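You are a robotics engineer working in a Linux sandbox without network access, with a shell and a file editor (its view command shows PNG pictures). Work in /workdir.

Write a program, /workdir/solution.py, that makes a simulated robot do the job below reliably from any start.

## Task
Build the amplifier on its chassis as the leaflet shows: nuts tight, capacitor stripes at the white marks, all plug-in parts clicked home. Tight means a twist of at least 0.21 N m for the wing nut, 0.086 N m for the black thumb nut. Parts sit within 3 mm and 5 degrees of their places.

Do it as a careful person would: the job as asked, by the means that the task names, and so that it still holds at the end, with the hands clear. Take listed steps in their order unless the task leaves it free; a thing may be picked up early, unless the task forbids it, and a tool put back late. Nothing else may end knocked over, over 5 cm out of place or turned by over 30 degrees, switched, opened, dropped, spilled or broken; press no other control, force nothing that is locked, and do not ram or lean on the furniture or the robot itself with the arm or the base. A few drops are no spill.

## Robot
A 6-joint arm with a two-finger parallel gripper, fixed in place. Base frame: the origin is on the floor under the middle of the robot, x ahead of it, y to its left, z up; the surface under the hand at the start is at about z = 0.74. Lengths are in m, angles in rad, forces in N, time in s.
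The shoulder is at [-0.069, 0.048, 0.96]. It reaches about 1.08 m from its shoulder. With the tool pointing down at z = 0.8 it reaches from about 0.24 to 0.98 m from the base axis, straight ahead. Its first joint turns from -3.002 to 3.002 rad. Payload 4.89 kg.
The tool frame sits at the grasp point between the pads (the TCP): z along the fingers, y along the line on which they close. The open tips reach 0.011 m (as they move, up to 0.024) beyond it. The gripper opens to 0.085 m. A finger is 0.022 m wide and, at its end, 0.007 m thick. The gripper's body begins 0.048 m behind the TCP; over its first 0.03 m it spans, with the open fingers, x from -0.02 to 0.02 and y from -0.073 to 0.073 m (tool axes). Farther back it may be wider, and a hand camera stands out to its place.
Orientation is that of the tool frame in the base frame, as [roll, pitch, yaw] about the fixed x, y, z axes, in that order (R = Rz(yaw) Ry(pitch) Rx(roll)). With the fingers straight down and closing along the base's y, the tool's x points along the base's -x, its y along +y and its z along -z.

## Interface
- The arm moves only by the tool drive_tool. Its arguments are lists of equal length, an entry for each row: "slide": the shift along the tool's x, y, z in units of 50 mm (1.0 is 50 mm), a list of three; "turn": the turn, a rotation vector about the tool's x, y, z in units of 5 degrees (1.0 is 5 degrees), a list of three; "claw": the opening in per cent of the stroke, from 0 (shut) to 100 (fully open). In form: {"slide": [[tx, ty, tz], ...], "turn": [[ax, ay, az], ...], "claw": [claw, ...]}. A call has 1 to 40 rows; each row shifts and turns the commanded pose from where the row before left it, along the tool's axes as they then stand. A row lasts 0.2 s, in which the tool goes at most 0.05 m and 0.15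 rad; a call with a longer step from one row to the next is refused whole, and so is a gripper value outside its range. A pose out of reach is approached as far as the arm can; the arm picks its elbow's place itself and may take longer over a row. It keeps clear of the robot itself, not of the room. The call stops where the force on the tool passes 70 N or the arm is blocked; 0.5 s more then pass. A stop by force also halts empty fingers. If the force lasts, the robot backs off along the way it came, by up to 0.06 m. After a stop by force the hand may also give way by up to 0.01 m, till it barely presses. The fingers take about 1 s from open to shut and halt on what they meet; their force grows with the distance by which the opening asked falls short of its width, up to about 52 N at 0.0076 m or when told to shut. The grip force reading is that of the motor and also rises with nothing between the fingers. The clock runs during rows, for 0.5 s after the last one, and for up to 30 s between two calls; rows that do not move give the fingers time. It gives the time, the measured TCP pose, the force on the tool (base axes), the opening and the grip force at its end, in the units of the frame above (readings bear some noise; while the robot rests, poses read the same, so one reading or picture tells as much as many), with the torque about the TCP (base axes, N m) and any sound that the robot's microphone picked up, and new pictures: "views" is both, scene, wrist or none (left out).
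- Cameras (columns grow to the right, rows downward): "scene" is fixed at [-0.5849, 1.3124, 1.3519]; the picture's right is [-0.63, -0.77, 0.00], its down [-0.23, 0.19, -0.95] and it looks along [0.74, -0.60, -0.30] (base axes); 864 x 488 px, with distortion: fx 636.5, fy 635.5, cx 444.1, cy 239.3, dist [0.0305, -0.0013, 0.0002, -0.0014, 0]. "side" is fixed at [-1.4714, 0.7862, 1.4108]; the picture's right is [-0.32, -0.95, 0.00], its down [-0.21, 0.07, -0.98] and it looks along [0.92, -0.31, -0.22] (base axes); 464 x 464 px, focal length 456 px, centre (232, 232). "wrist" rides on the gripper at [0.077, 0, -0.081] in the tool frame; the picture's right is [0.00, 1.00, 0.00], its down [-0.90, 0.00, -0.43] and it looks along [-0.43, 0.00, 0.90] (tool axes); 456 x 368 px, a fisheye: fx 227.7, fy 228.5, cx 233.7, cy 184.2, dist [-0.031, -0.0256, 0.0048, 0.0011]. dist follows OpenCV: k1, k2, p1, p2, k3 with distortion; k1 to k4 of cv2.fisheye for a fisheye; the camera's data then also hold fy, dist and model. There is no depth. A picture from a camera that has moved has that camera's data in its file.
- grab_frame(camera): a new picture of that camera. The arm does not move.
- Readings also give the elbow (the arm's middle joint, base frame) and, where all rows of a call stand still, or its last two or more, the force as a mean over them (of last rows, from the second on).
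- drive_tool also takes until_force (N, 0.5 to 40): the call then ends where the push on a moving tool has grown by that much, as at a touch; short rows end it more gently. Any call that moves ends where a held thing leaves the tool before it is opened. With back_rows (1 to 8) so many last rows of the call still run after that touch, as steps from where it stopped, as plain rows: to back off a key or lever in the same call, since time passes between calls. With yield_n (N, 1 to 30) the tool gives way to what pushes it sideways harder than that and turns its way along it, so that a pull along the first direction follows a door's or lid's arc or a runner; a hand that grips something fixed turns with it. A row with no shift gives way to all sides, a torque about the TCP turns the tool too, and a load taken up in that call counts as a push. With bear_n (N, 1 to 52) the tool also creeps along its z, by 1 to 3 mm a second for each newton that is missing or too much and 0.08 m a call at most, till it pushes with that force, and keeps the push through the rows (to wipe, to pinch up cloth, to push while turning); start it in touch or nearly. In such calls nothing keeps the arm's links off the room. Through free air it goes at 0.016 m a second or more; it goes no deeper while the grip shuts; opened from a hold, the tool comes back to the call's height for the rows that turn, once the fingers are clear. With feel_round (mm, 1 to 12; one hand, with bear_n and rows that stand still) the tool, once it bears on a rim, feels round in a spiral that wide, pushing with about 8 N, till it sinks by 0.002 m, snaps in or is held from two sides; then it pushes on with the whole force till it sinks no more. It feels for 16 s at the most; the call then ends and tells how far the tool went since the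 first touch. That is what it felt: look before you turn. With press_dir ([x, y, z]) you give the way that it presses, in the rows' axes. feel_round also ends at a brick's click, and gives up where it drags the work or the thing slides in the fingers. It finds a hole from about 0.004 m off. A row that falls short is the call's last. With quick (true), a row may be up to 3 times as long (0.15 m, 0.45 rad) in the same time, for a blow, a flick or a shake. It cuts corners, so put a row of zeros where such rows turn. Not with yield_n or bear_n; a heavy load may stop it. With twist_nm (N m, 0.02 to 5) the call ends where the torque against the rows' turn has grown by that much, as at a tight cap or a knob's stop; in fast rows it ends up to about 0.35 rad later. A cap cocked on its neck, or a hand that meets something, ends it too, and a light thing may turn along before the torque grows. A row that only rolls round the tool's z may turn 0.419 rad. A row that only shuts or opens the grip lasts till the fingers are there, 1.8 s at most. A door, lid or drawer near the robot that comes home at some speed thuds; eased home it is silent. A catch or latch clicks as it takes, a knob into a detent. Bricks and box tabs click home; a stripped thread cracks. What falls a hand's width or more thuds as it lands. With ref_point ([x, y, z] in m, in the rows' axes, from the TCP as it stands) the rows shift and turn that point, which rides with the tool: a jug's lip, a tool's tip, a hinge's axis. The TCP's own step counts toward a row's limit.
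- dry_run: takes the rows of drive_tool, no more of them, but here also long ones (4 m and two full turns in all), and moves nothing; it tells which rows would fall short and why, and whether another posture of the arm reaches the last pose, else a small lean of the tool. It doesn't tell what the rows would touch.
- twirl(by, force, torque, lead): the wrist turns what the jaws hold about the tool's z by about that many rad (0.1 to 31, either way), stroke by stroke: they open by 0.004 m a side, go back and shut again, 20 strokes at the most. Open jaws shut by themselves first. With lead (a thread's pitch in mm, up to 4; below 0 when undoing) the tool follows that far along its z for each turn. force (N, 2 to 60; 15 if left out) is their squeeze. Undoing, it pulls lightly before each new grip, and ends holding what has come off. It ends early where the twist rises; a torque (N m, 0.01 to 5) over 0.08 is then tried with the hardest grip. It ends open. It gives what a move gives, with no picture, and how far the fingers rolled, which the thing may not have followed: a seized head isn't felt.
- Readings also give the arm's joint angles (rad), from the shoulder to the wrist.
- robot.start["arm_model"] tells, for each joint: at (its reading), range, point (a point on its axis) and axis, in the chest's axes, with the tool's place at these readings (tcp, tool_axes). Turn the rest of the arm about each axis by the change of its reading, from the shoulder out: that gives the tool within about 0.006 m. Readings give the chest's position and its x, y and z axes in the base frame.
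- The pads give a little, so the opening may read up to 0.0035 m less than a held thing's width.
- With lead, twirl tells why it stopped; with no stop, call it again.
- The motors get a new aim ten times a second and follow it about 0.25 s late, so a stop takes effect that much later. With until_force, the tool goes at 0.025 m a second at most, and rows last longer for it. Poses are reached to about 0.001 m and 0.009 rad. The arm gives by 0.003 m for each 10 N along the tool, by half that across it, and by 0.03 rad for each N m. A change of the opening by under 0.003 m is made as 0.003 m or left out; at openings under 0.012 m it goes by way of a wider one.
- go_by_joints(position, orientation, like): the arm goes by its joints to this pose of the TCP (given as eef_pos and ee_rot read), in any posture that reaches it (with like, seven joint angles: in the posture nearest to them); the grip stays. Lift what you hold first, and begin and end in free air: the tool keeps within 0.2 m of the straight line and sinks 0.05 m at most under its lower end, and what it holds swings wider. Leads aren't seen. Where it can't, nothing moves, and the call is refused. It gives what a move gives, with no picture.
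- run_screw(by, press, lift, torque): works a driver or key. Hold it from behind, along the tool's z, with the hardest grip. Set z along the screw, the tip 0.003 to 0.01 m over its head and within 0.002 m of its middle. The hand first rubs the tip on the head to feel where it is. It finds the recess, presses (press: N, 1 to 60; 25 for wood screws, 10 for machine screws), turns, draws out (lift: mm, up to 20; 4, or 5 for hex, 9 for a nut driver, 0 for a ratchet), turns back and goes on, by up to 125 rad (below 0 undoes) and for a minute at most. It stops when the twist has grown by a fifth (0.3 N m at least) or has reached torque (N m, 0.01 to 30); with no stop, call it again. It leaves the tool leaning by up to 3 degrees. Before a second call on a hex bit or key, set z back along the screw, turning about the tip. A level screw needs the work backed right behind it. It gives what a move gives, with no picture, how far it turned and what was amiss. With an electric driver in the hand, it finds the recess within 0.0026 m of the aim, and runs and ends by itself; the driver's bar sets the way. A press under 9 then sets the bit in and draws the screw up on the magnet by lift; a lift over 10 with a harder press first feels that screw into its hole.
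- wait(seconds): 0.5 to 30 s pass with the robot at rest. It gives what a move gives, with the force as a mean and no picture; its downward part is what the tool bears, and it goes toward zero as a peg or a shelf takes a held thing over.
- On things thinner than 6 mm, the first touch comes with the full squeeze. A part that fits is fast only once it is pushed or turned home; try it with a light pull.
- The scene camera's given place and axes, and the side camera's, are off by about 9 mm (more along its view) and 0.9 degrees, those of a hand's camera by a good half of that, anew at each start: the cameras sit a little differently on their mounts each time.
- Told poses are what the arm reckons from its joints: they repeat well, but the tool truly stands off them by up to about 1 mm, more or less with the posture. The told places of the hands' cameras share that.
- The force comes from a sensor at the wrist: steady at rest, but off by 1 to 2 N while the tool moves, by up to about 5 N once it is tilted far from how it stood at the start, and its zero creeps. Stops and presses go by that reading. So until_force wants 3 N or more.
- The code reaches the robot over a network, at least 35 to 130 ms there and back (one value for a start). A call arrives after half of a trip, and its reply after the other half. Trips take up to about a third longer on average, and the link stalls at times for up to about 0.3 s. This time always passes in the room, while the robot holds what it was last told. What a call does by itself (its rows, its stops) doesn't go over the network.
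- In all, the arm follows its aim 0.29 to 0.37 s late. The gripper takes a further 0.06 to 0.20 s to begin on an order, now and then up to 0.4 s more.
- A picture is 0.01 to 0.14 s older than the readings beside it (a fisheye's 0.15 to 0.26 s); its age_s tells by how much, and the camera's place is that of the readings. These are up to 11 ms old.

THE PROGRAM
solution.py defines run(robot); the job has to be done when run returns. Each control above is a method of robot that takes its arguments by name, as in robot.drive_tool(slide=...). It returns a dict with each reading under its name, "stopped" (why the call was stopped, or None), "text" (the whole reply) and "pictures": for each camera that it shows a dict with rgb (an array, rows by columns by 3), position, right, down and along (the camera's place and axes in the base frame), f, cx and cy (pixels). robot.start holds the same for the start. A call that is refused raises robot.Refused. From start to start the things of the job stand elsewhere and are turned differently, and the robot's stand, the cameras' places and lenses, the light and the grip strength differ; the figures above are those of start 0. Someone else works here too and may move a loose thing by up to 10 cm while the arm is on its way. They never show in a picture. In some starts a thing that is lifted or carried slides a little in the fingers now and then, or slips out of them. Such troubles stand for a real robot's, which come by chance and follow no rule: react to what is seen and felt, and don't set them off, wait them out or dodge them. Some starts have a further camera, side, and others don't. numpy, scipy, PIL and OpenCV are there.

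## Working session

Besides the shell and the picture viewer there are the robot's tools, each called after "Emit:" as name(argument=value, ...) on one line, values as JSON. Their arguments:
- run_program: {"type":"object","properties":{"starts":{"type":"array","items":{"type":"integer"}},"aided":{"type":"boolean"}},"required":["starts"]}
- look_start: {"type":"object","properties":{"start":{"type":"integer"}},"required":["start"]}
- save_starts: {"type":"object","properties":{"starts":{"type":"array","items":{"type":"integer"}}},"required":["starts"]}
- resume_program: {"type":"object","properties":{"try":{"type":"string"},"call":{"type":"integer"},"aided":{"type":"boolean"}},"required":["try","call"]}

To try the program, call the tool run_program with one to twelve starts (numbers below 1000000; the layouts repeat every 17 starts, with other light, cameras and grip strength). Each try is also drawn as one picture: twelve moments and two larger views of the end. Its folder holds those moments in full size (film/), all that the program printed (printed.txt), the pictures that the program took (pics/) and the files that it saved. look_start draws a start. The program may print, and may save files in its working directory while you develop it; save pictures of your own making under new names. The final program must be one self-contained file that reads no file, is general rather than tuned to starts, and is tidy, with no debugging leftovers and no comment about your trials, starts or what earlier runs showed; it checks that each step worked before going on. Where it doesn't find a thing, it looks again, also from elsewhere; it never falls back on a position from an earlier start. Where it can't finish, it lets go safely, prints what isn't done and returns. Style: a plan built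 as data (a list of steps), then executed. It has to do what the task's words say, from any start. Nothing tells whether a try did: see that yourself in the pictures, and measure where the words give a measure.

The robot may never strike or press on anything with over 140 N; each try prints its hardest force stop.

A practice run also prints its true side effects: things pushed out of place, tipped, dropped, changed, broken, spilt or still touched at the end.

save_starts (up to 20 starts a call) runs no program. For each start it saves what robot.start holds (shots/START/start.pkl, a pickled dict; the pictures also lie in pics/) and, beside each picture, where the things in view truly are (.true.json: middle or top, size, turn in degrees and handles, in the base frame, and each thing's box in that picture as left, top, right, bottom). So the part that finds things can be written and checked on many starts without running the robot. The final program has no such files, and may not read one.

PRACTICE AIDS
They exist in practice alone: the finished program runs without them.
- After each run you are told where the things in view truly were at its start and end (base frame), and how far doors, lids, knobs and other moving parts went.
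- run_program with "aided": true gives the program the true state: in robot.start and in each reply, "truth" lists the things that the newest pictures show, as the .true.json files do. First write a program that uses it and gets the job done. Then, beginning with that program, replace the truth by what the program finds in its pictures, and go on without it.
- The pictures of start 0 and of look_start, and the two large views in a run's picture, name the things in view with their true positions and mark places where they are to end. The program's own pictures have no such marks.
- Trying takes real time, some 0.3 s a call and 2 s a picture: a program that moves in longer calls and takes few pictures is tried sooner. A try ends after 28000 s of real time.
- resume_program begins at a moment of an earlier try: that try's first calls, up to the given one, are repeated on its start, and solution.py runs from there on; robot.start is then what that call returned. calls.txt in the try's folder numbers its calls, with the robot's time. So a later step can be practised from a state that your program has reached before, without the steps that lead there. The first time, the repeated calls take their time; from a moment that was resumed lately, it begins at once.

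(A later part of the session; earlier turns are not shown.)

```bash
cd /workdir && cat src/p75*.py src/p80*.py
```

```text
# ---------------------------------------------------------------- finding things

# Places of the camera in the chassis's frame: (x, y) for a survey of the bench round it, for a
# closer sweep and for the assembly; (x, y, height, yaw, lean) for finding how it sits on the hand.
SURVEY = [(-0.4, -0.15), (-0.15, -0.17), (0.1, -0.17), (0.35, -0.17), (0.55, -0.15),
          (0.5, 0.08), (0.3, 0.08), (0, 0.02), (-0.35, 0.05)]
SWEEP = [(side * x, y) for side, y in ((1, -0.25), (-1, -0.08), (1, 0.1)) for x in np.linspace(-0.6, 0.6, 8)]
OVER_ASSEMBLY = [(-0.09, -0.05), (0.07, -0.05)]
GAUGING = [(0, -0.05, 0.2, 0, 0), (0.1, 0, 0.17, 1.5, 0), (-0.1, 0, 0.17, -1.5, 0),
           (0, -0.16, 0.15, 0, 0.5), (0.024, 0.018, 0.19, 2.2, -0.3), (-0.024, 0.018, 0.19, -2.2, -0.3)]
BIG = [BOARD, PAD, DISC, RING, COVER, CONTROL, CARD, CAPACITOR, CARD_RACK]
SMALL = [RELAY, FUSE, WING_NUT, THUMB_NUT, ORANGE_KNOB, GREY_KNOB]
SIGHT = np.array([-0.35, 0, 0.937])
ASKEW = (0.01, 0.01, 0.004, 0.15, 0.15, 0.3)


def camera_at(point, yaw, lean=0.0):
    """The pose of the tool that puts its camera at a point."""
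    tool = pointing_down((0, 0, 0), yaw, lean)
    return shift(*point - carry(tool, place_of(CAMERA_IN_TOOL))) @ tool


class Scout:
    """Looks for things with the hand camera and enters them in the world.

    fall is where the hand was when it lost a part, as long as that part is not picked up again.
    records are views of the assembly from before that, against which a part on it will show.
    """

    def __init__(self, pilot, counts):
        self.pilot, self.counts = pilot, counts
        self.arm, self.world, self.planner = pilot.arm, pilot.world, pilot.planner
        self.chassis = None
        self.fall, self.records = None, []

    def take_stock(self):
        self.pilot.go([above(self.arm.aim, max(0, HIGH - self.arm.aim[2, 3]))])
        overview = self.find_chassis()
        views = self.survey(SURVEY, 0.33) + [overview]
        self.map_bench(views)
        self.gauge_lens(overview)
        self.map_bench(views)
        for kinds in [[kind] for kind in BIG] + [SMALL]:
            self.enter(views, kinds)

    def within_reach(self, tool):
        """The tool's pose, drawn towards the robot as far as needed; None if that does not help."""
        inward = np.r_[unit(self.arm.kinematics.base[:2] - tool[:2, 3]), 0]
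        for step in np.arange(0, 0.3, 0.015):
            if self.planner.view_posture(shift(*step * inward) @ tool) is not None:
                return shift(*step * inward) @ tool
        return None

    def find_chassis(self):
        """Looks round from high up, and returns a view from over the chassis."""
        for out, bearing in itertools.product((0.42, 0.62), (35, -15, 80, -60, 120, -105, 160, -150)):
            place = self.arm.kinematics.base + out * turn(bearing * DEG * Z)[:3, 0]
            tool = self.within_reach(camera_at(np.r_[place[:2], HIGH + 0.08], bearing * DEG))
            guess = None if tool is None else chassis_guess(self.pilot.look_from(tool))
            if guess is None:
                continue
            yaw = heading(place_of(guess))
            tool = self.within_reach(camera_at(place_of(guess) + turn(yaw * Z)[:3, :3] @ (-0.08, 0, 0.4), yaw))
            view = self.pilot.look_from(tool)
            guess = chassis_guess(view)
            if guess is not None:
                pose, score = fit_chassis(view, guess)
                if score > 0.1:
                    self.chassis = Thing(CHASSIS, pose, fitted=True)
                    return view
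        raise Setback('the chassis is not to be seen')

    def survey(self, stations, height, yaw=0.0):
        """Views from those of some stations that the arm can get to."""
        frame, views = self.chassis.pose, []
        for x, y in stations:
            tool = self.within_reach(camera_at(carry(frame, (x, y, height)), heading(frame[:3, 1]) + yaw))
            if tool is not None and self.pilot.can_reach(tool):
                views.append(self.pilot.look_from(tool))
        return views

    def record_assembly(self):
        if self.fall is None:
            self.records = self.survey(OVER_ASSEMBLY, 0.2)

    def look_round_fall(self):
        x, y, _ = carry(inverse(self.chassis.pose), self.fall)
        views = self.survey([(x - 0.05, y - 0.07), (x + 0.05, y - 0.07)], 0.22)
        for record in self.records:
            views.append(self.pilot.look_from(record.tool))
            views[-1].earlier = record
        return views

    def map_bench(self, views):
        relief = Relief(views, self.chassis.pose)
        leaflet = relief.leaflet()
        self.world.take_relief(relief)
        self.world.things = []
        self.world.add(self.chassis)
        if leaflet is not None:
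            self.world.add(Thing(LEAFLET, leaflet))

    def gauge_lens(self, overview):
        views, frame = [overview], self.chassis.pose
        for x, y, height, yaw, lean in GAUGING:
            for more in (0, 0.03, 0.06, 0.09):
                tool = camera_at(carry(frame, (x, y, height + more)), heading(frame[:3, 1]) + yaw, lean)
                if self.planner.view_posture(tool) is not None:
                    views.append(self.pilot.look_from(tool))
                    break
        self.chassis.pose, = fit_lens(self.arm.lens, [(views, CHASSIS.solids, frame)])

    def enter(self, views, kinds):
        """Enters the likeliest sightings of some kinds, as many of each as are still missing."""
        def free(point, margin=0.002):
            return (self.world.relief.at(self.world.relief.bench, point)
                    and length(point - self.chassis.middle) < 0.75
                    and not any(length((thing.middle - point)[:2]) < 0.008 if thing.doubted
                                else self.fall is None and thing.covers(point, margin)
                                for thing in self.world.things if thing.kind is not CARD_RACK))

        around = [(CHASSIS.solids, self.chassis.pose)]
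        found = self.fallen(views, kinds[0]) if self.fall is not None else [
            Thing(kind, pose, likeness=likeness) for kind in kinds for rest in kind.rests
            for likeness, pose in sightings(views, kind, self.world.level + rest, free, around)]
        for thing in sorted(found, key=lambda thing: -thing.likeness):
            known = sum(other.kind is thing.kind and not other.doubted for other in self.world.things)
            if thing.likeness > 0.25 and known < self.counts.get(thing.kind, 1) and free(thing.middle, 0.004):
                self.world.things = [other for other in self.world.things
                                     if not (other.doubted and other.covers(thing.middle, 0.01))]
                self.world.add(thing)

    def fallen(self, views, kind):
        """What looks like a part that fell, be it on the bench or on other things."""
        others = [thing for thing in self.world.things if not thing.doubted]
        scene, found = [(thing.kind.solids, thing.pose) for thing in others], []
        decks = [(deck, level) for deck, level in self.world.decks() if deck.covers(self.fall, 0.2)]
        for deck, level in [(None, self.world.level), *decks]:
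            def wanted(point):
                return deck.covers(point, 0.5 * kind.radius) if deck else not self.chassis.covers(point, 0)

            hints = changes if deck and deck.fitted else partial(stains, scene=scene)
            found += [Thing(kind, pose, likeness=likeness, handled=True, fell=True)
                      for likeness, pose in sightings(views, kind, level, wanted, scene, hints)]
        return [thing for thing in found
                if all(length(other.middle - thing.middle) > 0.008 for other in others if other.kind is kind)]

    def look_closely(self, thing, lean, yaw=None):
        """A close view of a thing with about this lean, and heading if one is given; or None."""
        point, options = thing.middle, []
        roll = self.arm.reply['joint angles'][-1]
        distance = 0.165 + 0.5 * max(0, thing.kind.radius - 0.03)
        for towards, tilt, more in itertools.product(np.arange(24) * 15 * DEG, (0, 0.25, 0.5, 0.75), (0, 0.05)):
            tool = pointing_down((0, 0, 0), towards, tilt)
            eye = point - (distance + more) * tool[:3, :3] @ SIGHT
            tool = camera_at(eye, towards, tilt)
            angles = self.planner.view_posture(tool)
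            if angles is not None:
                line = point + np.outer(np.arange(0.02, 0.12, 0.008), unit(eye - point))
                hidden = self.world.room(line, 0.006, [thing]).min() < 0
                astray = 0.1 * abs(angles[5] - roll) if yaw is None else abs(wrapped(towards - yaw))
                cost = 2 * abs(tilt - lean) + 10 * more + astray + 0.04 * angles[5] ** 2 + 2 * hidden
                options.append((cost, tool))
        for _, tool in sorted(options, key=lambda option: option[0])[:12]:
            if self.pilot.can_reach(tool):
                return self.pilot.look_from(tool)
        return None

    def identify(self, thing, views):
        """Corrects a thing's kind and pose by what views show in its place, and sets its merit."""
        around, found = self.world.scene(thing.middle, [thing]), []
        decks = [level for deck, level in self.world.decks()
                 if deck is not thing and deck.covers(thing.middle, 0.5 * thing.kind.radius)]
        for kind in SMALL if thing.kind in SMALL and not thing.handled else [thing.kind]:
            levels = [self.world.level + rest for rest in kind.rests]
            if self.chassis.covers(thing.middle, 0):
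                levels = decks + [thing.kind.lowest(thing.pose)]
            elif thing.fell:
                levels += decks
            for level, stance in itertools.product(levels, kind.stances):
                likeness, pose = recognise(views, kind, thing.middle, level, 0.008, around, [stance])
                pose, fit = fit_pose(views, kind.solids, pose, around=around)
                found.append((likeness + fit, fit, kind, pose))
        thing.merit, fit, thing.kind, thing.pose = max(found, key=lambda option: option[0])
        if len(views) > 1:
            tilts = [0 * X] + [0.3 * axis for axis in (X, -X, Y, -Y)] * thing.fell
            askew, better = max((fit_pose(views, thing.kind.solids, turned_about(thing.pose, thing.middle, tilt),
                                          ASKEW, around, WIDE_TO_FINE) for tilt in tilts), key=lambda f: f[1])
            thing.merit += max(0, better - fit - 0.15)
            if (better > fit + 0.12 if thing.fell else
                    better > fit + 0.3 and length(as_six(inverse(thing.pose) @ askew)[3:]) > 6 * DEG):
                thing.pose = askew
        if thing.kind is CAPACITOR:
            self.refit(thing, views)

    def refit(self, thing, views):
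        """Refines the pose of a thing that is known well."""
        around = self.world.scene(thing.middle, [thing])
        if thing.kind is CAPACITOR:
            thing.pose = by_stripe(views, thing.pose)
        thing.pose, _ = fit_pose(views, thing.kind.solids, thing.pose, around=around)
        if thing.kind is CAPACITOR:
            thing.pose = by_stripe(views, thing.pose)

    def examine(self, thing):
        """Looks at a thing from above and aslant, and returns the views."""
        kind, pose, views = thing.kind, thing.pose, [self.look_closely(thing, 0)]
        if views[0] is None:
            thing.merit = 0.0
            return []
        self.identify(thing, views)
        yaws = [heading(thing.middle - views[0].eye) + math.copysign(1.5, self.arm.reply['joint angles'][-1])]
        if thing.kind is CAPACITOR and abs(thing.pose[2, 2]) < 0.5:
            yaws = [heading(end * thing.pose[:3, 2]) for end in (1, -1)]
        views += filter(None, [self.look_closely(thing, 0.5, yaw) for yaw in yaws])
        self.identify(thing, views)
        if thing.doubted:
            if thing.merit < 0.6 * thing.kind.sure:
                thing.kind, thing.pose = kind, pose
            if all(paints_at(view, thing.middle) == BENCH for view in views):
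                self.world.things.remove(thing)
            self.enter(views, [kind])
        else:
            self.refit_neighbours(thing, views)
        return views

    def refit_neighbours(self, thing, views):
        for other in self.world.things:
            if (other is not thing and not other.fitted and other.kind is not LEAFLET
                    and other.covers(thing.middle, thing.kind.radius + 0.035)):
                pose, fit = fit_pose(views, other.kind.solids, other.pose, ON_LEVEL,
                                     self.world.scene(other.middle, [other]), WIDE_TO_FINE)
                if fit > 0.15:
                    other.pose = pose

    def candidates(self, kind):
        """What may be a part of this kind: things that are known, then what searches turn up."""
        def known(wanted):
            while things := [thing for thing in self.world.things if not thing.fitted and wanted(thing)]:
                yield max(things, key=lambda thing: thing.likeness)

        def own(thing):
            return thing.kind is kind and not thing.doubted and (thing.fell or self.fall is None)

        def mistakable(thing):
            return kind in SMALL and thing.kind in SMALL and thing.merit is None and self.fall is None

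        if self.fall is not None and not any(map(own, self.world.things)):
            self.enter(self.look_round_fall(), [kind])
        yield from itertools.islice(known(own), 6)
        for stations, height, yaw in ((SURVEY, 0.3, 0.5), (SWEEP, 0.22, 0.0)):
            views = self.survey(stations, height, yaw)
            for _ in range(2):
                self.enter(views, [kind])
                yield from itertools.islice(known(own), 2)
            yield from known(mistakable)

    def find(self, kind):
        """A loose part of this kind that close views bear out, and those views."""
        for thing in self.candidates(kind):
            views = self.examine(thing)
            if thing.kind is kind and not thing.doubted:
                return thing, views
        nearly = [thing for thing in self.world.things if thing.kind is kind and thing.doubted]
        for thing in sorted(nearly, key=lambda thing: -thing.merit)[:1]:
            views = self.examine(thing)
            if thing.kind is kind and thing.merit > 0.6 * kind.sure:
                return thing, views
        raise Setback(f'no {kind.name} is to be seen')
# ---------------------------------------------------------------- handling parts

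STIFFNESS = 3000
# How far a part is expected to sit from where it was gripped, and how far it may slide (tool axes).
IN_HAND = (0.0015, 0.0005, 0.0005, 0.004, 0.005, 0.01)
SLIDING = (0.005, 0.0005, 0.005, 0.02, 0.25, 0.02)


class Handler:
    """Takes parts up, lowers them by feel and lets them go."""

    def __init__(self, pilot, scout):
        self.pilot, self.scout = pilot, scout
        self.arm, self.world, self.planner = pilot.arm, pilot.world, pilot.planner
        self.move = None
        self.unloaded = 0.0

    @property
    def held_pose(self):
        return self.arm.pose @ inverse(self.pilot.hold)

    @property
    def push(self):
        return self.arm.force[2] - self.unloaded

    @property
    def snapped(self):
        return 'snap' in self.arm.heard

    def holds(self):
        width = self.move.width
        return max(0.0012, width - 0.004) < self.arm.gap < width + 0.002 and not self.arm.lost

    def fetch(self, kind, goal, leans):
        """Takes a part so that it can go to a goal, if need be after turning or moving it."""
        for _ in range(5):
            thing, views = self.scout.find(kind)
            for stops in range(thing.fell, 3):
                if move := self.planner.route(thing, goal, leans, stops):
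                    break
            else:
                raise Setback(f'there is no room to grip the {kind.name}')
            self.take(thing, move, views)
            if not stops:
                return
            self.set_down(move.goal)
        raise Setback(f'the {kind.name} cannot be taken so that it fits')

    def take(self, thing, move, views):
        thing.pose, self.move = move.source, move
        self.pilot.travel(above(thing.pose @ move.hold, HOVER), move.opening)
        last = self.arm.look()
        self.scout.refit(thing, views + [last])
        fit = Edges(last, thing.kind.solids, thing.pose, self.world.scene(thing.middle, [thing])).score()
        if fit < -0.4 or length(as_six(inverse(move.source) @ thing.pose)[3:]) > 20 * DEG:
            raise Setback(f'the {thing.kind.name} does not lie as it did')
        tool = thing.pose @ move.hold
        self.pilot.go([above(tool, HOVER)])
        if not (self.pilot.go_warily(above(tool, 0.004)) and self.arm.follow([tool], pace=0.002, rest=2)):
            raise Setback(f'the fingers met something over the {thing.kind.name}')
        # The pads centre and square the part; along them, it stays where it was.
        hold = move.hold @ nudge(as_six(inverse(tool) @ self.arm.pose) * (1, 0, 1, 0, 1, 0))
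        self.arm.grip(move.width - thing.kind.squeeze)
        self.arm.follow([], rest=3, loaded=True)
        if not self.holds():
            self.arm.grip(move.opening)
            raise Setback(f'the fingers did not close on the {thing.kind.name}')
        unloaded = self.arm.force[2]
        self.pilot.go([above(self.arm.aim, 0.004)], pace=0.002, rest=3, loaded=True)
        if unloaded - self.arm.force[2] > 8:
            self.arm.follow([tool], pace=0.002, rest=1)
            self.arm.grip(move.opening)
            raise Setback(f'the {thing.kind.name} does not come up')
        self.world.things.remove(thing)
        self.pilot.held, self.pilot.hold = thing, hold
        thing.handled, thing.fell, self.scout.fall = True, False, None
        self.pilot.go([above(self.arm.aim, HOVER)], pace=0.02, rest=1)

    def measure_hold(self, view):
        """Corrects the hold by a view, and returns the part's pose."""
        part, axes = self.pilot.held, view.tool[:3, :3]
        if not self.holds():
            raise Setback(f'the {part.kind.name} has left the fingers')
        expected = view.tool @ inverse(self.pilot.hold)
        around = self.world.scene(place_of(expected), within=0.15)
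        pose, fit = fit_pose([view], part.kind.solids, expected, IN_HAND, around, axes=axes)
        slid, better = fit_pose([view], part.kind.solids, expected, SLIDING, around, WIDE_TO_FINE, axes)
        before, after = (view.pixels(carry(either, part.kind.corners)) for either in (pose, slid))
        if better > fit + 0.25 and lengths(after - before).max() > 2:
            self.pilot.hold = inverse(slid) @ view.tool
            raise Setback(f'the {part.kind.name} has slid in the fingers')
        self.pilot.hold = inverse(pose) @ view.tool
        return pose

    def sink(self, depth, limit, step):
        """Goes down in steps till a snap or a push over the limit, or for a depth through free air."""
        self.arm.follow([], rest=3)
        self.unloaded, self.arm.heard = self.arm.force[2], ''
        floor = self.arm.pose[2, 3] - depth
        for _ in range(int((depth + 2 * limit / STIFFNESS) / step) + 3):
            self.pilot.go([above(self.arm.aim, -step)], rest=3, loaded=True)
            if self.snapped or self.push > limit or self.arm.pose[2, 3] < floor:
                break

    def ease(self):
        """Takes all but a light touch off what the hand presses on."""
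        for _ in range(3):
            if self.push > 5:
                self.arm.follow([above(self.arm.aim, (self.push - 3) / STIFFNESS)], pace=0.004, rest=3, loaded=True)

    def feel_round(self, force):
        """Rubs the held part on the rim that it rests on, till it drops in."""
        self.ease()
        self.arm.follow([], rest=1, bear_n=force, feel_round=3, press_dir=(-self.arm.aim[2, :3]).tolist())
        self.arm.follow([], rest=3, loaded=True)

    def withdraw(self):
        self.pilot.go([above(self.arm.aim, 0.004)], pace=0.002)
        self.pilot.go([above(self.arm.aim, HOVER)], pace=0.02, rest=1)

    def let_go(self):
        """Releases the held part where it is, and returns it."""
        self.ease()
        part = self.pilot.held
        part.pose, part.likeness, part.merit = self.held_pose, 2.0, None
        self.arm.grip(self.move.opening)
        self.pilot.held = None
        self.world.add(part)
        self.withdraw()
        return part

    def set_down(self, pose):
        tool = pose @ self.pilot.hold
        self.pilot.travel(above(tool, HOVER))
        if self.pilot.go_warily(above(tool, 0.005)):
            self.sink(0.008, 2, 0.001)
        else:
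            self.unloaded = self.arm.force[2]
        self.let_go()

    def press(self, part, top, limit, step, rubs=()):
        """Presses with the shut finger tips on a part whose top is to come to a point, till it snaps.

        If it does not, the tips drag it by each of some shifts.
        """
        tool, rolls, room = self.planner.rolls_over(top, 0, part)
        best = (np.minimum(room, 0.003) - 0.0002 * np.abs(rolls)).argmax()
        if room[best] < 0:
            raise Setback(f'there is no room to press the {part.kind.name}')
        proud = max(0, part.kind.highest(part.pose) - top[2]) + 0.003
        tool = above(tool @ turn(rolls[best] * Z), proud)
        self.pilot.travel(above(tool, 0.025), 0.0)
        self.arm.grip(0)
        self.pilot.go_warily(tool)
        self.sink(proud + 0.002, limit, step)
        for rub in rubs:
            if not self.snapped:
                self.pilot.go([shift(*rub) @ self.arm.aim], pace=0.001, rest=3, loaded=True)
        self.ease()
        self.withdraw()
        return self.snapped

    def recover(self):
        """Gets the hand clear after a setback, and puts back what it still holds."""
        empty = self.arm.lost or self.arm.gap < self.arm.claw / 100 * STROKE + 0.0015
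        if self.pilot.held and empty:
            self.pilot.held, self.scout.fall = None, place_of(self.arm.pose)
        lifted = above(self.arm.aim, 0.06)
        free = self.arm.kinematics.joints(lifted) is None or self.pilot.go_warily(lifted, 14)
        if self.pilot.held and free:
            self.set_down(self.move.source)
        elif self.pilot.held:
            self.unloaded = self.arm.force[2]
            self.let_go()
```

```bash
cd /workdir && cat src/p90*.py dev/job.py dev/st.py
```

```text
# ---------------------------------------------------------------- fitting parts

PITCH = 0.8 * MM
PUSH_IN_GRIP, PUSH_WITH_TIPS = 31, 58


@dataclass
class Wrench:
    """How the fingers turn a nut: their gap on it, shut on it and clear of it, the height of their
    tips over its base, and the twist to reach (N m), which is well over what counts as tight."""
    width: float
    squeeze: float
    opening: float
    height: float
    twist: float


WRENCHES = {WING_NUT: Wrench(0.0035, 0.0, 0.039, 0.0105, 0.32),
            THUMB_NUT: Wrench(0.0156, 0.006, 0.0205, 0.013, 0.12)}


@dataclass
class Step:
    """A part goes to a seat in the frame of a base. Heights over the seat (mm): at entry, it would
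    meet a rim if it were off; at rest, it comes to bear if it is not."""
    name: str
    method: str
    kind: Kind
    base: Kind
    seat: np.ndarray
    entry: float
    rest: float = 0.0
    lean: float = 0.02


class Builder:
    """Carries out steps. Each method ends with the part fitted, or raises a Setback."""

    def __init__(self, robot, plan):
        counts = {step.kind: sum(other.kind is step.kind for other in plan) for step in plan}
        self.pilot = Pilot(robot)
        self.scout = Scout(self.pilot, counts)
        self.handler = Handler(self.pilot, self.scout)
        self.arm, self.world, self.planner = self.pilot.arm, self.pilot.world, self.pilot.planner

    def do(self, step):
        base = self.world.fitted(step.base)
        self.scout.record_assembly()
        self.handler.fetch(step.kind, above(base.pose @ step.seat, step.rest * MM), (0, step.lean))
        part, seat = self.pilot.held, inverse(base.pose) @ above(self.handler.move.goal, -step.rest * MM)
        getattr(self, step.method)(step, base, seat)
        if step.kind is not WING_NUT:
            part.pose = base.pose @ seat
        part.fitted = True

    def line_up(self, step, base, seat):
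        """Holds the part over its seat and measures both in one picture. Returns the seat's pose."""
        self.pilot.travel(above(base.pose @ seat @ self.pilot.hold, max(step.entry + 5, 20) * MM))
        self.arm.follow([], rest=1)
        view = self.arm.look()
        held = (step.kind.solids, self.handler.measure_hold(view))
        pose, fit = fit_pose([view], base.kind.solids, base.pose,
                             around=[held, *self.world.scene(base.middle, [base], 0.2)])
        if fit < 0:
            raise Setback(f'the {base.kind.name} is not where it was')
        self.world.move_assembly(base, pose)
        self.arm.go_exactly(above(base.pose @ seat @ self.pilot.hold, (step.entry + 2) * MM))
        return base.pose @ seat

    def height_over(self, goal):
        """How high the held part is over its goal, in millimetres."""
        return (self.handler.held_pose[2, 3] - goal[2, 3]) / MM

    def bring_in(self, step, base, seat):
        """Lowers the held part over its bolt or pins, till it rests."""
        goal, highest = self.line_up(step, base, seat), step.rest + min(3.0, 0.55 * (step.entry - step.rest))
        self.handler.sink((step.entry - step.rest + 6) * MM, 4, 0.002)
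        if highest < self.height_over(goal) < step.entry + 1.5:
            self.handler.feel_round(8)
        if not step.rest - 3 < self.height_over(goal) < highest:
            raise Setback(f'the {step.kind.name} stopped {self.height_over(goal):.1f} mm over its seat')
        return goal

    def lay(self, step, base, seat):
        self.bring_in(step, base, seat)
        self.handler.let_go()

    def plug(self, step, base, seat):
        goal = self.line_up(step, base, seat)
        self.handler.sink((step.entry + 3) * MM, PUSH_IN_GRIP, 0.002)
        if not self.handler.snapped and self.height_over(goal) > step.entry - 1.5:
            self.handler.feel_round(PUSH_IN_GRIP)
        self.handler.ease()
        height = self.height_over(goal)
        if not self.handler.snapped and not 0.5 < height < step.entry + 0.5:
            raise Setback(f'the {step.kind.name} stopped {height:.1f} mm over its seat, without a click')
        part, top = self.handler.let_go(), np.r_[goal[:2, 3], step.kind.highest(goal)]
        if not self.handler.snapped and not self.handler.press(part, top, PUSH_WITH_TIPS, 0.002):
            raise Setback(f'the {step.kind.name} does not click home')

    def clip_in(self, step, base, seat):
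        """Lays a fuse on its clips and presses it in. One that lies on an end stop is rubbed off it."""
        goal = self.line_up(step, base, seat)
        self.handler.sink((step.entry + 2 - step.rest) * MM, 1.5, 0.001)
        fuse, top = self.handler.let_go(), np.r_[FUSE.middle_at(goal)[:2], FUSE.highest(goal)]
        rubs = np.outer((2, -4, 5, -6, 3), goal[:3, 2]) * MM
        if not self.handler.press(fuse, top, 20, 0.001, rubs):
            raise Setback('the fuse does not click home')

    def screw_on(self, step, base, seat):
        goal = self.bring_in(step, base, seat)
        nut = self.handler.let_go()
        nut.pose[2, 3] = goal[2, 3]
        wrench, thread = WRENCHES[nut.kind], step.rest * MM / PITCH * math.tau
        turned, tight = self.tighten(nut, wrench, thread)
        self.arm.grip(wrench.opening)
        self.handler.withdraw()
        if not tight or turned < 0.7 * thread:
            trouble = Setback if turned < 1 else Impasse
            raise trouble(f'the {nut.kind.name} is not home and tight after {turned / math.tau:.1f} turns')

    def stroke(self, nut, wrench):
        """The tool's pose on the seated nut, and the widest span of rolls, half a turn at most."""
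        tips = place_of(nut.pose) + (wrench.height + tip_depth(wrench.width) - tip_depth(wrench.opening)) * Z
        tool, rolls, room = self.planner.rolls_over(tips, wrench.opening, nut)
        spans = [(rolls[first], rolls[last]) for first, last in itertools.combinations(range(len(rolls)), 2)
                 if rolls[last] - rolls[first] < math.pi + 0.01 and room[first:last + 1].min() > 0]
        if not spans:
            raise Setback(f'there is no room to turn the {nut.kind.name}')
        return tool, *max(spans, key=lambda span: span[1] - span[0] - 0.01 * abs(span[0] + span[1]))

    def tighten(self, nut, wrench, thread):
        """Turns a nut down a thread (rad) by strokes. Returns how far it went and whether it is tight.

        A quick stroke ends where the twist rises. That takes the load off, so the twist is then
        built up again in small steps, till it lasts, or has often peaked far over its mark.
        """
        arm, (tool, first, last) = self.arm, self.stroke(nut, wrench)

        def roll_of(pose):
            return heading((inverse(tool) @ pose)[:3, 0])

        def on_nut():
            return above(tool, max(0, thread - turned) * PITCH / math.tau) @ turn(roll * Z)

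        def rolled(angle):
            return [arm.aim @ turn(angle * part * Z) for part in (0.5, 1)]

        roll = first + (roll_of(nut.pose) - first) % math.pi * (nut.kind is WING_NUT)
        turned, wary, peaks = 0.0, 0, 0
        self.pilot.travel(above(on_nut(), 0.03), wrench.opening)
        if not self.pilot.go_warily(on_nut()):
            return turned, False
        slack = arm.steady_twist()
        arm.grip(wrench.squeeze)
        for _ in range(250):
            if abs(arm.gap - wrench.width) > 0.003 or turned > 1.6 * thread:
                break
            if wary:
                arm.follow(rolled(min(last - roll, 0.08))[1:], rest=1, loaded=True)
            else:
                arm.follow(rolled(last - roll), pace=0.12, rest=1, loaded=True, twist_nm=wrench.twist)
            turned, roll = turned + roll_of(arm.pose) - roll, roll_of(arm.pose)
            nut.pose = nut.pose @ turn((roll_of(nut.pose) - roll) * Z)
            snug = 'torque' in (arm.stopped or '') or arm.twist - slack > 0.55 * wrench.twist
            if wary and arm.twist - slack > 1.5 * wrench.twist:
                peaks += 1
                if peaks > 5 or arm.steady_twist() - slack > wrench.twist:
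                    return turned, True
            wary = 4 if snug else max(0, wary - 1)
            if roll > last - 0.03:
                arm.grip(wrench.opening)
                back, roll = first - roll, first
                if not arm.follow([*rolled(back), on_nut()], pace=0.12):
                    break
                arm.grip(wrench.squeeze)
        return turned, False

    def attempt(self, action, *arguments, times=6):
        """Repeats an action that meets with setbacks, and returns whether it came off."""
        for _ in range(times):
            try:
                action(*arguments)
                return True
            except Setback as setback:
                print(f'Setback: {setback}.')
            except Impasse as impasse:
                print(f'Giving up: {impasse}.')
                return False
            for _ in range(3):
                try:
                    self.handler.recover()
                    break
                except Setback as setback:
                    print(f'Setback while clearing up: {setback}.')
            else:
                return False
        return False

    def leave(self):
        """Lets go of what may still be held, as low as can be, and takes the hand clear."""
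        if self.pilot.held:
            self.pilot.go_warily(above(self.arm.aim, self.world.level - self.arm.aim[2, 3]))
            self.arm.grip(self.handler.move.opening)
        self.arm.follow([above(self.arm.aim, max(0, HIGH - 0.06 - self.arm.aim[2, 3]))], pace=0.02, rest=2)


# ---------------------------------------------------------------- the job, as the leaflet shows it

def at(x, y, z, stance=UPRIGHT):
    return shift(x * MM, y * MM, z * MM) @ stance


PLAN = [
    Step('rubber pad on the bolt', 'lay', PAD, CHASSIS, at(BOLT_X, 0, 8), entry=45, rest=2),
    Step('ring transformer on the pad', 'lay', RING, CHASSIS, at(BOLT_X, 0, 12), entry=41),
    Step('clamp disc on the transformer', 'lay', DISC, CHASSIS, at(BOLT_X, 0, 42), entry=11),
    Step('wing nut', 'screw_on', WING_NUT, CHASSIS, at(BOLT_X, 0, 46), entry=7.3, rest=5),
    Step('main board on the studs', 'lay', BOARD, CHASSIS, at(BOARD_X, 0, 20), entry=9, lean=LEAN_LIMIT),
    Step('back thumb nut', 'screw_on', THUMB_NUT, CHASSIS, at(BOARD_X - 96, 61, 22), entry=7.3, rest=5),
    Step('front thumb nut', 'screw_on', THUMB_NUT, CHASSIS, at(BOARD_X + 96, -61, 22), entry=7.3, rest=5),
    Step('back fuse', 'clip_in', FUSE, BOARD, at(-50, -19, 12.2, X_UP), entry=4.5, rest=2.6),
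    Step('front fuse', 'clip_in', FUSE, BOARD, at(-50, -41, 12.2, X_UP), entry=4.5, rest=2.6),
    Step('relay', 'plug', RELAY, BOARD, at(-66, 28, 2), entry=6),
    Step('fuse cover', 'plug', COVER, BOARD, at(-66, -30, 2.5), entry=10),
    Step('back capacitor', 'plug', CAPACITOR, BOARD, at(-15, 40, 2.5), entry=8.5),
    Step('front capacitor', 'plug', CAPACITOR, BOARD, at(-15, -40, 2.5), entry=8.5),
    Step('left amplifier card', 'plug', CARD, BOARD, at(30, 30, 2.5), entry=8.5, lean=LEAN_LIMIT),
    Step('right amplifier card', 'plug', CARD, BOARD, at(68, 30, 2.5), entry=8.5, lean=LEAN_LIMIT),
    Step('control board', 'plug', CONTROL, BOARD, at(48, -34, 2.5), entry=5),
    Step('left grey knob', 'plug', GREY_KNOB, CONTROL, at(POTS[0], 0, 21.3), entry=10),
    Step('middle grey knob', 'plug', GREY_KNOB, CONTROL, at(POTS[1], 0, 21.3), entry=10),
    Step('orange knob', 'plug', ORANGE_KNOB, CONTROL, at(POTS[2], 0, 21.3), entry=10),
]


def run(robot):
    builder, left = Builder(robot, PLAN), list(PLAN)
    if builder.attempt(builder.scout.take_stock, times=2):
        while left and builder.attempt(builder.do, left[0]):
            print(f'Done: {left.pop(0).name}.')
    builder.leave()
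    print('Not done: ' + ', '.join(step.name for step in left) + '.' if left else 'The amplifier is built.')
"""dev wrapper: logs, overlays, states for resuming"""
import lib, io, traceback, builtins
from lib import *
S=G(dict(seen={},n=0,clock=0,truth=[],fits=[],b=None,k=0,t0=time.time(),hook=None,drop=False,pdrop=0,drops={},rng=np.random.default_rng()))
def log(*a): open('log.txt','a').write(f'{S.n} '+' '.join(str(x) for x in a)+'\n')
def r1(x,k=1): return np.round(np.array(x,float)*k,1).tolist()
class Proxy:
    def __init__(s,r): s.r=r; s.start=r.start; s.Refused=r.Refused
    def __getattr__(s,name):
        def call(**k):
            drop=name=='drive_tool' and S.drop and len(k['claw'])>=7
            if drop:
                n=len(k['claw']); i=int(S.rng.integers(n//3,n-2)); S.drop=False; k['claw']=(k['claw'][:i]+[min(100,S.b.handler.move.opening/STROKE*100+30)]*40)[:min(n,i+7)]
                for a in ('slide','turn'): k[a]=k[a][:len(k['claw'])]
            S.n+=1; o=getattr(s.r,name)(**k)
            if drop or 'left the tool' in (o.get('stopped') or ''): S.seen={}
            if drop: o['stopped']='TEST DROP: the held thing left the tool'
            S.clock=o.get('clock',S.clock)
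            if name=='grab_frame': S.truth=o.get('truth',[]); S.pic=S.n; S.seen.update({(u['name'],*np.round(u['centre'],2)):u for u in S.truth})
            if o.get('stopped') and 'twist_nm' not in k: log('  stop:',o['stopped'][:60],r1(o['ft_force']),o['finger_gap'])
            if o.get('heard'): log('  heard:',o['heard'])
            return o
        return call
_fit=lib.fit_pose
def fit_pose_(views,solids,pose,leeway=ON_LEVEL,around=(),*a,**k):
    P,f=_fit(views,solids,pose,leeway,around,*a,**k); S.fits.append((views,solids,pose,P,f,around)); del S.fits[:-5]; return P,f
lib.fit_pose=fit_pose_
def draw(name,views,solids,P,around):
    try: cv2.imwrite(f'o{S.n:04d}_{name.replace(" ","")}.jpg',np.hstack([overlay(v,solids,P,around,size=300,label=f'{S.n} {name}') for v in views]))
    except Exception as e: log('draw',e)
def vs_truth(t):
    c=[u for u in S.truth if length(np.array(u['centre'])-t.middle)<.025]
    if not c: return ''
    u=min(c,key=lambda u:length(np.array(u['centre'])-t.middle)); return f"| true {u['name'][-9:]} d{r1(t.middle-u['centre'],1e3)} tilt {u['tilt']}"+(f" dyaw {(heading(t.pose[:3,0])/DEG-u['yaw']+180)%360-180:.1f}" if t.kind is CAPACITOR and u['tilt']<9 else '')
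def wrap(cls,name):
    def deco(f):
        old=getattr(cls,name); setattr(cls,name,lambda s,*a,**k:f(old,s,*a,**k))
    return deco
def inch(s,p): return r1(carry(inverse(S.b.scout.chassis.pose),p),1e3)
@wrap(Pilot,'travel')
def _(old,s,*a,**k):
    if s.held and S.pdrop and not S.drops.get(S.left) and S.rng.random()<S.pdrop: S.drop=True
    armed=S.drop
    try: return old(s,*a,**k)
    finally:
        if armed and not S.drop: S.drops[S.left]=1
        S.drop=False
@wrap(Arm,'look')
def _(old,s):
    v=old(s); v.name=str(S.n); open('views.txt','a').write(f'{S.n} {v.gap}\n'); return v
@wrap(Scout,'take_stock')
def _(old,s):
    old(s); pickle.dump(s.arm.lens,open('lens.pkl','wb')); log('stock',round(time.time()-S.t0),'s level',r1(s.world.level-.74,1e3),'mount',r1(as_six(s.arm.lens.error),1e3),[(t.kind.name[:7],round(float(t.likeness),2)) for t in s.world.things])
@wrap(Scout,'examine')
def _(old,s,t):
    k,m=t.kind,t.middle; V=old(s,t); log(f' examine {k.name}->{t.kind.name} merit {t.merit:.2f} at',inch(s,t.middle),'moved',r1(t.middle-m,1e3),'z',r1(t.pose[2,:3]),'DOUBT'*bool(t.doubted),vs_truth(t))
    draw('ex '+t.kind.name,V,t.kind.solids,t.pose,s.world.scene(t.middle,[t])); return V
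@wrap(Scout,'enter')
def _(old,s,views,kinds):
    before=list(s.world.things); t0=time.time(); old(s,views,kinds)
    if S.k: log(' enter',len(views),'views',kinds[0].name,[(round(float(t.likeness),2),inch(s,t.middle)) for t in s.world.things if t not in before],f'{time.time()-t0:.0f}s')
@wrap(Scout,'look_round_fall')
def _(old,s):
    V=old(s); log('  FALL at',inch(s,s.fall),'truly',[(inch(s,np.array(u['centre'])),u['tilt']) for u in S.seen.values() if TRUE.get(u['name']) is PLAN[S.left].kind])
    P_(open(f'fall{S.n:04d}.pkl','wb')).dump((S.b,V,PLAN[S.left].kind,list(S.seen.values()))); return V
@wrap(Handler,'take')
def _(old,s,t,m,views):
    log(f' take cost {m.cost:.2f} lean {lean_of(m.source@m.hold)/DEG:.0f}/{lean_of(m.goal@m.hold)/DEG:.0f} w{m.width*1e3:.0f} tip',r1(carry(m.hold,[0,0,tip_depth(m.width)]),1e3)); old(s,t,m,views)
    V,so,P0,P,f,ar=S.fits[-1]; log('   hover',r1(t.kind.middle_at(P)-t.kind.middle_at(P0),1e3),f'{f:.2f} last {Edges(V[-1],so,P,ar).score():.2f} gap',s.arm.gap,'F',r1(s.arm.force))
@wrap(Handler,'measure_hold')
def _(old,s,v):
    S.fits.clear()
    try: return old(s,v)
    finally:
        k=s.pilot.held.kind; txt=[]
        for V,so,P0,P,f,ar in S.fits:
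            R=v.tool[:3,:3].T; txt+=[r1(R@(k.middle_at(P)-k.middle_at(P0)),1e3),r1(R@as_six(P@inverse(P0))[3:],1/DEG),f'{f:.2f}']
        if S.fits: draw('hold '+k.name,V,so,S.fits[0][3],ar); log('  hold',*txt,vs_truth(Thing(k,S.fits[0][3])))
@wrap(Builder,'line_up')
def _(old,s,step,base,seat):
    try:
        S.goal=g=old(s,step,base,seat); e=inverse(g)@s.handler.held_pose; log('  lined up: off',r1((step.kind.middle_at(s.handler.held_pose)-step.kind.middle_at(g))@base.pose[:3,:3],1e3)[:2],r1(as_six(e)[3:],1e3)); return g
    finally:
        V,so,P0,P,f,ar=S.fits[-1] if S.fits else [None]*6
        if so is base.kind.solids: log('  base',r1((place_of(P@seat)-place_of(P0@seat))@P[:3,:3],1e3),f'{f:.2f}'); draw('base',V,so,P,ar)
@wrap(Handler,'sink')
def _(old,s,depth,limit,step):
    L=[]; go=s.pilot.go; z0=s.arm.pose[2,3]
    def go_(*a,**k):
        go(*a,**k); h=(s.held_pose[2,3]-S.goal[2,3]) if s.pilot.held and limit!=2 else s.arm.pose[2,3]-z0
        L.append(f'{h*1e3:.1f}:{s.push:.0f}'+('*' if s.snapped else ''))
    s.pilot.go=go_
    try: old(s,depth,limit,step)
    finally: del s.pilot.go; log('  sink',' '.join(L[-14:]),'F',r1(s.arm.force))
@wrap(Handler,'feel_round')
def _(old,s,f):
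    p=s.held_pose; old(s,f); log('  FEEL',r1((place_of(s.held_pose)-place_of(p))@S.b.scout.chassis.pose[:3,:3],1e3),f'h {(s.held_pose[2,3]-S.goal[2,3])*1e3:.1f} push {s.push:.0f}','snap'*s.snapped)
@wrap(Handler,'press')
def _(old,s,*a):
    log('  PRESS'); r=old(s,*a); log('  pressed',r); return r
@wrap(Builder,'stroke')
def _(old,s,*a):
    r=old(s,*a); log('  span',r1(r[1:],1/DEG)); return r
@wrap(Builder,'tighten')
def _(old,s,*a):
    T=[]; st=s.arm.steady_twist; s.arm.steady_twist=lambda:(T.append(st()),T[-1])[1]; r=None
    L=[]; fo=s.arm.follow
    def fo_(p,**k):
        ok=fo(p,**k)
        if p and k.get('loaded'): L.append(f"{'Q' if 'twist_nm' in k else ''}{s.arm.twist:.2f}{'' if ok else '!' if 'torque' in s.arm.stopped else '?'}")
        return ok
    s.arm.follow=fo_
    try: r=old(s,*a); return r
    finally: del s.arm.steady_twist,s.arm.follow; log('  strokes',len(L),' '.join(L[-24:]),'F',r1(s.arm.force)); log('  turned',r and (round(r[0],1),r[1]),'twists',np.round(T,2).tolist()[-16:],len(T),'gap',s.arm.gap)
class P_(pickle.Pickler):
    def persistent_id(s,o):
        if isinstance(o,Kind): return o.name
        if isinstance(o,Proxy): return 'robot'
def dump(b):
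    P_(open(f'st{S.n:04d}.pkl','wb')).dump((b,S.n,S.k,S.left))
@wrap(Builder,'do')
def _(old,s,step):
    S.k+=1; S.left=PLAN.index(step); dump(s); log(f'== {step.name} clock {S.clock:.0f} real {time.time()-S.t0:.0f}'); return old(s,step)
def print_(*a):
    t=' '.join(map(str,a))
    if not t.startswith('Done'): log('!!',t); builtins.print(S.n,t.replace('Setback: ','')[:80])
lib.print=print_
def run(robot,state=None,upto=None):
    proxy=Proxy(robot); left=list(PLAN)
    try:
        if state:
            class U(pickle.Unpickler):
                def persistent_load(s,i): return proxy if i=='robot' else KINDS[i]
            b,S.n,S.k,first=U(open(state,'rb')).load(); S.b=b; left=left[first:upto]; ok=True; b.scout.__dict__.setdefault('records',[])
        else: S.b=b=Builder(proxy,PLAN); ok=b.attempt(b.scout.take_stock,times=2); left=left[:upto]
        if S.hook: S.hook(b)
        while ok and left and b.attempt(b.do,left[0]): left.pop(0)
        if not left and upto: S.left=upto; dump(b); return
        b.leave(); print_('left:',len(left),left[0].name if left else '','real',round(time.time()-S.t0))
        if not left:
            v=b.pilot.look_from(b.scout.within_reach(camera_at(carry(b.scout.chassis.pose,(0,-.07,.25)),heading(b.scout.chassis.pose[:3,1])))); cv2.imwrite('final.png',v.raw[...,::-1])
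    except Exception: print_('CRASH'); builtins.print(traceback.format_exc()[-700:]); log(traceback.format_exc())
from lib import *
def state(path):
    class U(pickle.Unpickler):
        def persistent_load(s,i): return None if i=='robot' else KINDS[i]
    b=U(open(path,'rb')).load()[0]; b.scout.__dict__.setdefault('records',[]); return b
import glob,re
def views_of(r):
    lens=pickle.load(open(r+'lens.pkl','rb')); L=[l.split() for l in open(r+'views.txt')]
    F=sorted(glob.glob(r+'pics/*_wrist.png'),key=lambda f:int(f.split('/')[-1].split('_')[0]))[1:]
    assert len(F)>=len(L),(len(F),len(L))
    return {int(n):(f,float(g)) for (n,g),f in zip(L,F)},lens
def show(m): return None if m is None else f'c{m.cost:.2f} {lean_of(m.source@m.hold)/DEG:.0f}/{lean_of(m.goal@m.hold)/DEG:.0f} w{m.width*1e3:.0f} tip {np.round(carry(m.hold,[0,0,tip_depth(m.width)])*1e3,1).tolist()}'
```

```bash
cd /workdir && cat dev/lib.py | head -80; ls runs/043_start58/*.pkl runs/043_start59/*.pkl; grep -n "FALL\|enter\|examine" runs/043_start59/log.txt | head -40
```

```text
"""loads the source parts into one namespace"""
import glob as _g, pickle, sys, os, time, json
for _f in sorted(_g.glob('/workdir/src/p*.py')):
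    exec(compile(open(_f).read(),_f,'exec'))
np.set_printoptions(precision=4,suppress=True,linewidth=170)
def loadv(f,lens,gap=0.085):
    d=pickle.load(open(f,'rb')); v=View(d['pic'],lens,d.get('gap',gap)); v.d=d; v.name=os.path.basename(f)[:-4]; return v
def grid(T,k):
    T=list(T); h=max(t.shape[0] for t in T); w=max(t.shape[1] for t in T)
    T=[np.pad(t,((0,h-t.shape[0]),(0,w-t.shape[1]),(0,0))) for t in T]
    while len(T)%k: T.append(T[0]*0)
    return np.vstack([np.hstack(T[i:i+k]) for i in range(0,len(T),k)])
def overlay(v,solids,pose,around=(),size=420,gamma=.75,box=None,label=None,dots=True):
    e=Edges(v,solids,pose,around,spacing=1.3)
    px=e.pixels if len(e.pixels) else v.pixels(place_of(pose))[None]
    c=(px.min(0)+px.max(0))/2; h=(px.max(0)-px.min(0)).max()/2+10
    if box is not None: c,h=box
    k=size/(2*h); M=np.array([[k,0,size/2-k*c[0]],[0,k,size/2-k*c[1]]])
    im=cv2.warpAffine(v.raw[...,::-1].copy(),M,(size,size),flags=cv2.INTER_CUBIC)
    im=(255*(im/255.)**gamma).astype(np.uint8)
    if len(e.pixels) and dots:
        s=e.support(np.zeros(len(e.pixels)))
        for p,q in zip(e.pixels,s):
            cv2.circle(im,tuple(int(a) for a in np.rint((M@np.r_[p,1])*8)),6,(0,255,0) if q>.2 else (0,255,255) if q>-.2 else (255,0,255),-1,cv2.LINE_AA,3)
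    cv2.putText(im,f'{label or getattr(v,"name","")} {e.score():.2f}',(3,14),0,.5,(255,255,255),1,cv2.LINE_AA)
    return im
def save(name,im): cv2.imwrite(f'/workdir/pics/{name}.png',im)
def fitdims(build,dims,views,pose,lens,fixed=(),cam=False,posedof=(1,1,0,0,0,1),iters=((2,4),(1,3),(1,2),(1,2)),perview=0.0003,around=(),sig=2.0):
    """dims: dict of mm values. Fits dims, pose and optionally the mount."""
    names=[k for k in dims if k not in fixed]; dims=dict(dims); nv=len(views); off=np.zeros((nv,3))
    for scale,reach in iters:
        S=build(**dims); E=[];J=[]
        pert=[build(**{**dims,k:dims[k]+1e-4}) for k in names]
        for vi,v in enumerate(views):
            P=shift(*off[vi])@pose
            e=Edges(v,S,P,around,scale=scale,reach=reach,spacing=3.137); 
            if not len(e.points): continue
            C=inverse(v.pose)@P; eye=carry(inverse(P),v.eye); cols=[]
            for Sp in pert:
                pts=np.vstack([s.edges(eye,e.step)[0] for s in Sp if s.sharp])
                if len(pts)!=len(e.all_points): cols.append(np.zeros(len(e.points))); continue
                cols.append(((v.project(carry(C,pts[e.kept]))-e.pixels)*e.across).sum(1)/1e-4)
            for a in np.eye(6): cols.append(e.predicted(inverse(v.pose)@turned_about(shift(*a[:3]*1e-6)@P,place_of(P),a[3:]*1e-6))/1e-6)
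            for a in np.eye(6): cols.append(e.predicted(inverse(v.pose@nudge(a*1e-6))@P)/1e-6)
            B=np.zeros((len(e.points),3*nv))
            for k in range(3): B[:,3*vi+k]=cols[len(names)+k]
            E.append(e); J.append(np.c_[np.array(cols).T,B])
        lee=np.r_[np.full(len(names),sig),np.array(posedof)*[.01,.01,.01,.1,.1,.1]+1e-9,(np.array([.005]*3+[.02]*3) if cam else np.full(6,1e-9)),np.full(3*nv,perview+1e-9)]
        x=np.zeros(len(lee)); JJ=np.vstack(J); x0=np.r_[np.zeros(len(names)+12),off.ravel()]
        for slack in (2,1.2,.8,.5,.4,.4):
            F=[e.matches(j@x,slack) for e,j in zip(E,J)]
            r=(np.concatenate([f[0] for f in F])-JJ@x); w=np.concatenate([f[1] for f in F])/(1+(r/slack/scale)**2)/(.6*scale)**2
            N=JJ.T@(JJ*w[:,None])+np.diag(lee**-2.); x=x+np.linalg.solve(N,JJ.T@(w*r)-(x+x0)/lee**2)
        n=len(names)
        for k,d in zip(names,x): dims[k]+=d
        pose=turned_about(shift(*x[n:n+3])@pose,place_of(pose)+x[n:n+3],x[n+3:n+6]); lens.error=lens.error@nudge(x[n+6:n+12]); off+=x[n+12:].reshape(-1,3)
    sd=np.sqrt(np.diag(np.linalg.inv(N)))
    print('rms',np.sqrt((w*r*r).sum()/w.sum()).round(3),'score',np.mean([e.score() for e in E]).round(2),'pose',as_six(pose),'mount',as_six(lens.error),'off sd mm',off.std(0)*1000)
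    print(', '.join(f'{k}={dims[k]:.2f}'+(f'(±{s:.1f})' if s>.15 else '') for k,s in zip(names,sd)))
    return dims,pose,off
def ortho(v,pose,hx,hy,res,z=0):
    Xg,Yg=np.meshgrid(np.arange(-hx,hx,res),-np.arange(-hy,hy,res)-res*0)
    m=v.pixels(carry(pose,np.stack([Xg,Yg,Xg*0+z],-1))).astype(np.float32)
    return cv2.remap(v.raw[...,::-1].copy(),m[...,0],m[...,1],cv2.INTER_CUBIC)
def G(d): return type('o',(),d)
def loadp(f,lens,gap=0.085):
    d=json.load(open(f[:-4]+'.json')); d['rgb']=cv2.imread(f)[...,::-1].copy(); v=View(d,lens,gap); v.name=f.split('/')[-3][-7:]+'/'+f.split('/')[-1][:3]; return v
def survey(s):
    r=f'/workdir/data/{s}/'; lens=Lens(); C,lens.error=pickle.load(open(r+'cal.pkl','rb'))
    return C,[loadv(f,lens) for f in sorted(_g.glob(r+'sv*.pkl'))],[loadv(f,lens) for f in sorted(_g.glob(r+'cal?.pkl'))],pickle.load(open(r+'truth.pkl','rb'))
TRUE={'rubber pad':PAD,'ring transformer':RING,'clamp disc':DISC,'green main board':BOARD,'wing nut':WING_NUT,'black thumb nut':THUMB_NUT,'yellow fuse cover':COVER,'blue relay':RELAY,'striped capacitor':CAPACITOR,'red amplifier card':CARD,'blue control board':CONTROL,'grey ribbed knob':GREY_KNOB,'orange ribbed knob':ORANGE_KNOB,'white ceramic fuse':FUSE}
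KINDS={k.name:k for k in list(globals().values()) if isinstance(k,Kind)}
def world_of(s):
    "world from the truth-seeded poses"
    C,V,K,truth=survey(s); V=V+K[:1]; w=World(); R=Relief(V,C); w.things=[Thing(CHASSIS,C,True),Thing(LEAFLET,R.leaflet())]
    w.things+=[Thing(KINDS[n],P) for n,P in pickle.load(open('/workdir/dev/poses.pkl','rb'))[s] if n!='disc rest']
    F=sightings(V,CARD_RACK,.74,lambda p:length(p-carry(C,[.24,-.05,0]))<.06); w.things.append(Thing(CARD_RACK,F[0][1]))
    for t in w.things: R.leave_out(t.kind,t.pose,.012 if t.kind not in (PAD,DISC) else .02)
    w.take_relief(R); return w,C
def kin(s=0): return Kinematics(pickle.load(open(f'/workdir/shots/{s}/start.pkl','rb')))
runs/043_start58/fall0062.pkl
runs/043_start58/lens.pkl
runs/043_start58/st0035.pkl
runs/043_start58/st0054.pkl
runs/043_start58/st0075.pkl
runs/043_start58/st0089.pkl
runs/043_start58/st0102.pkl
runs/043_start58/st0115.pkl
runs/043_start59/fall0062.pkl
runs/043_start59/fall0164.pkl
runs/043_start59/fall0281.pkl
runs/043_start59/lens.pkl
runs/043_start59/st0035.pkl
runs/043_start59/st0054.pkl
runs/043_start59/st0137.pkl
runs/043_start59/st0156.pkl
runs/043_start59/st0198.pkl
runs/043_start59/st0253.pkl
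runs/043_start59/st0273.pkl
runs/043_start59/st0294.pkl
runs/043_start59/st0307.pkl
runs/043_start59/st0320.pkl
runs/043_start59/st0333.pkl
3:43  examine rubber pad->rubber pad merit 1.12 at [-269.7, 24.0, 22.0] moved [-0.1, -1.5, -0.0] z [0.0, -0.0, 1.0]  | true ubber pad d[0.9, -0.5, -0.1] tilt 0
9:62   FALL at [-117.7, 0.2, 87.7] truly [([-154.1, 10.2, 18.1], 18)]
10:62  enter 4 views rubber pad [(0.62, [-157.2, 12.6, 10.2])] 1s
11:66  examine rubber pad->rubber pad merit 1.13 at [-153.0, 10.5, 17.8] moved [1.5, -4.4, 7.6] z [-0.2, 0.2, 1.0]  | true ubber pad d[1.0, -0.5, -0.3] tilt 18
15:92  examine rubber pad->rubber pad merit 1.29 at [-133.8, -171.3, 2.0] moved [-0.9, -1.1, 0.3] z [0.0, -0.0, 1.0]  | true ubber pad d[0.0, 0.3, -0.1] tilt 0
23:145  examine ring transformer->ring transformer merit 1.33 at [-343.7, -203.5, 14.9] moved [-0.4, -0.6, -0.0] z [-0.0, -0.0, 1.0]  | true ansformer d[1.0, -0.9, -0.2] tilt 0
29:164   FALL at [-117.6, 0.2, 93.9] truly [([-217.0, -52.9, 15.1], 0)]
30:164  enter 4 views ring transformer [(0.6, [-216.3, -53.6, 14.9])] 1s
31:168  examine ring transformer->ring transformer merit 1.32 at [-217.0, -52.6, 14.9] moved [0.3, 1.2, -0.0] z [-0.0, -0.0, 1.0]  | true ansformer d[0.3, 0.2, -0.2] tilt 0
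36:187  examine ring transformer->ring transformer merit 1.30 at [-293.6, -103.3, 14.9] moved [0.6, -0.1, -8.5] z [0.0, -0.0, 1.0]  | true ansformer d[0.2, -0.5, -0.2] tilt 0
40:206  enter 2 views ring transformer [(0.55, [-238.2, -173.0, 14.9])] 0s
41:206  examine ring transformer->ring transformer merit -0.73 at [-293.5, -103.2, 14.9] moved [0.0, 0.0, 0.0] z [-0.0, -0.0, 1.0] DOUBT 
42:210  examine ring transformer->ring transformer merit 1.32 at [-236.9, -173.4, 14.9] moved [0.6, -1.2, -0.0] z [-0.0, -0.0, 1.0]  | true ansformer d[0.8, -0.1, -0.2] tilt 0
50:261  examine clamp disc->clamp disc merit 1.04 at [-280.4, 109.2, 22.0] moved [-0.3, 0.1, -0.0] z [-0.0, 0.0, 1.0]  | true lamp disc d[0.4, -0.7, -0.1] tilt 0
56:281   FALL at [-117.9, 0.5, 88.8] truly [([-108.7, -54.7, 10.1], 0)]
57:281  enter 4 views clamp disc [(0.54, [3.7, -67.1, 2.0])] 2s
58:285  examine clamp disc->clamp disc merit 1.03 at [11.9, -52.3, 10.2] moved [16.3, 4.7, 8.2] z [0.0, 0.0, 1.0]  
62:298  examine clamp disc->clamp disc merit 0.89 at [20.3, -58.5, 10.2] moved [1.4, -10.0, 0.0] z [-0.0, -0.0, 1.0]  
66:311  examine clamp disc->clamp disc merit 0.95 at [31.7, -58.7, 9.2] moved [8.0, -8.7, -1.0] z [-0.1, 0.3, 1.0]  
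70:324  examine clamp disc->clamp disc merit 0.92 at [48.1, -58.6, 10.2] moved [11.9, -12.2, 1.0] z [0.0, -0.0, 1.0]  
74:337  examine clamp disc->clamp disc merit 0.59 at [63.7, -73.8, 10.2] moved [0.1, -22.2, -0.0] z [-0.0, -0.0, 1.0]  
```

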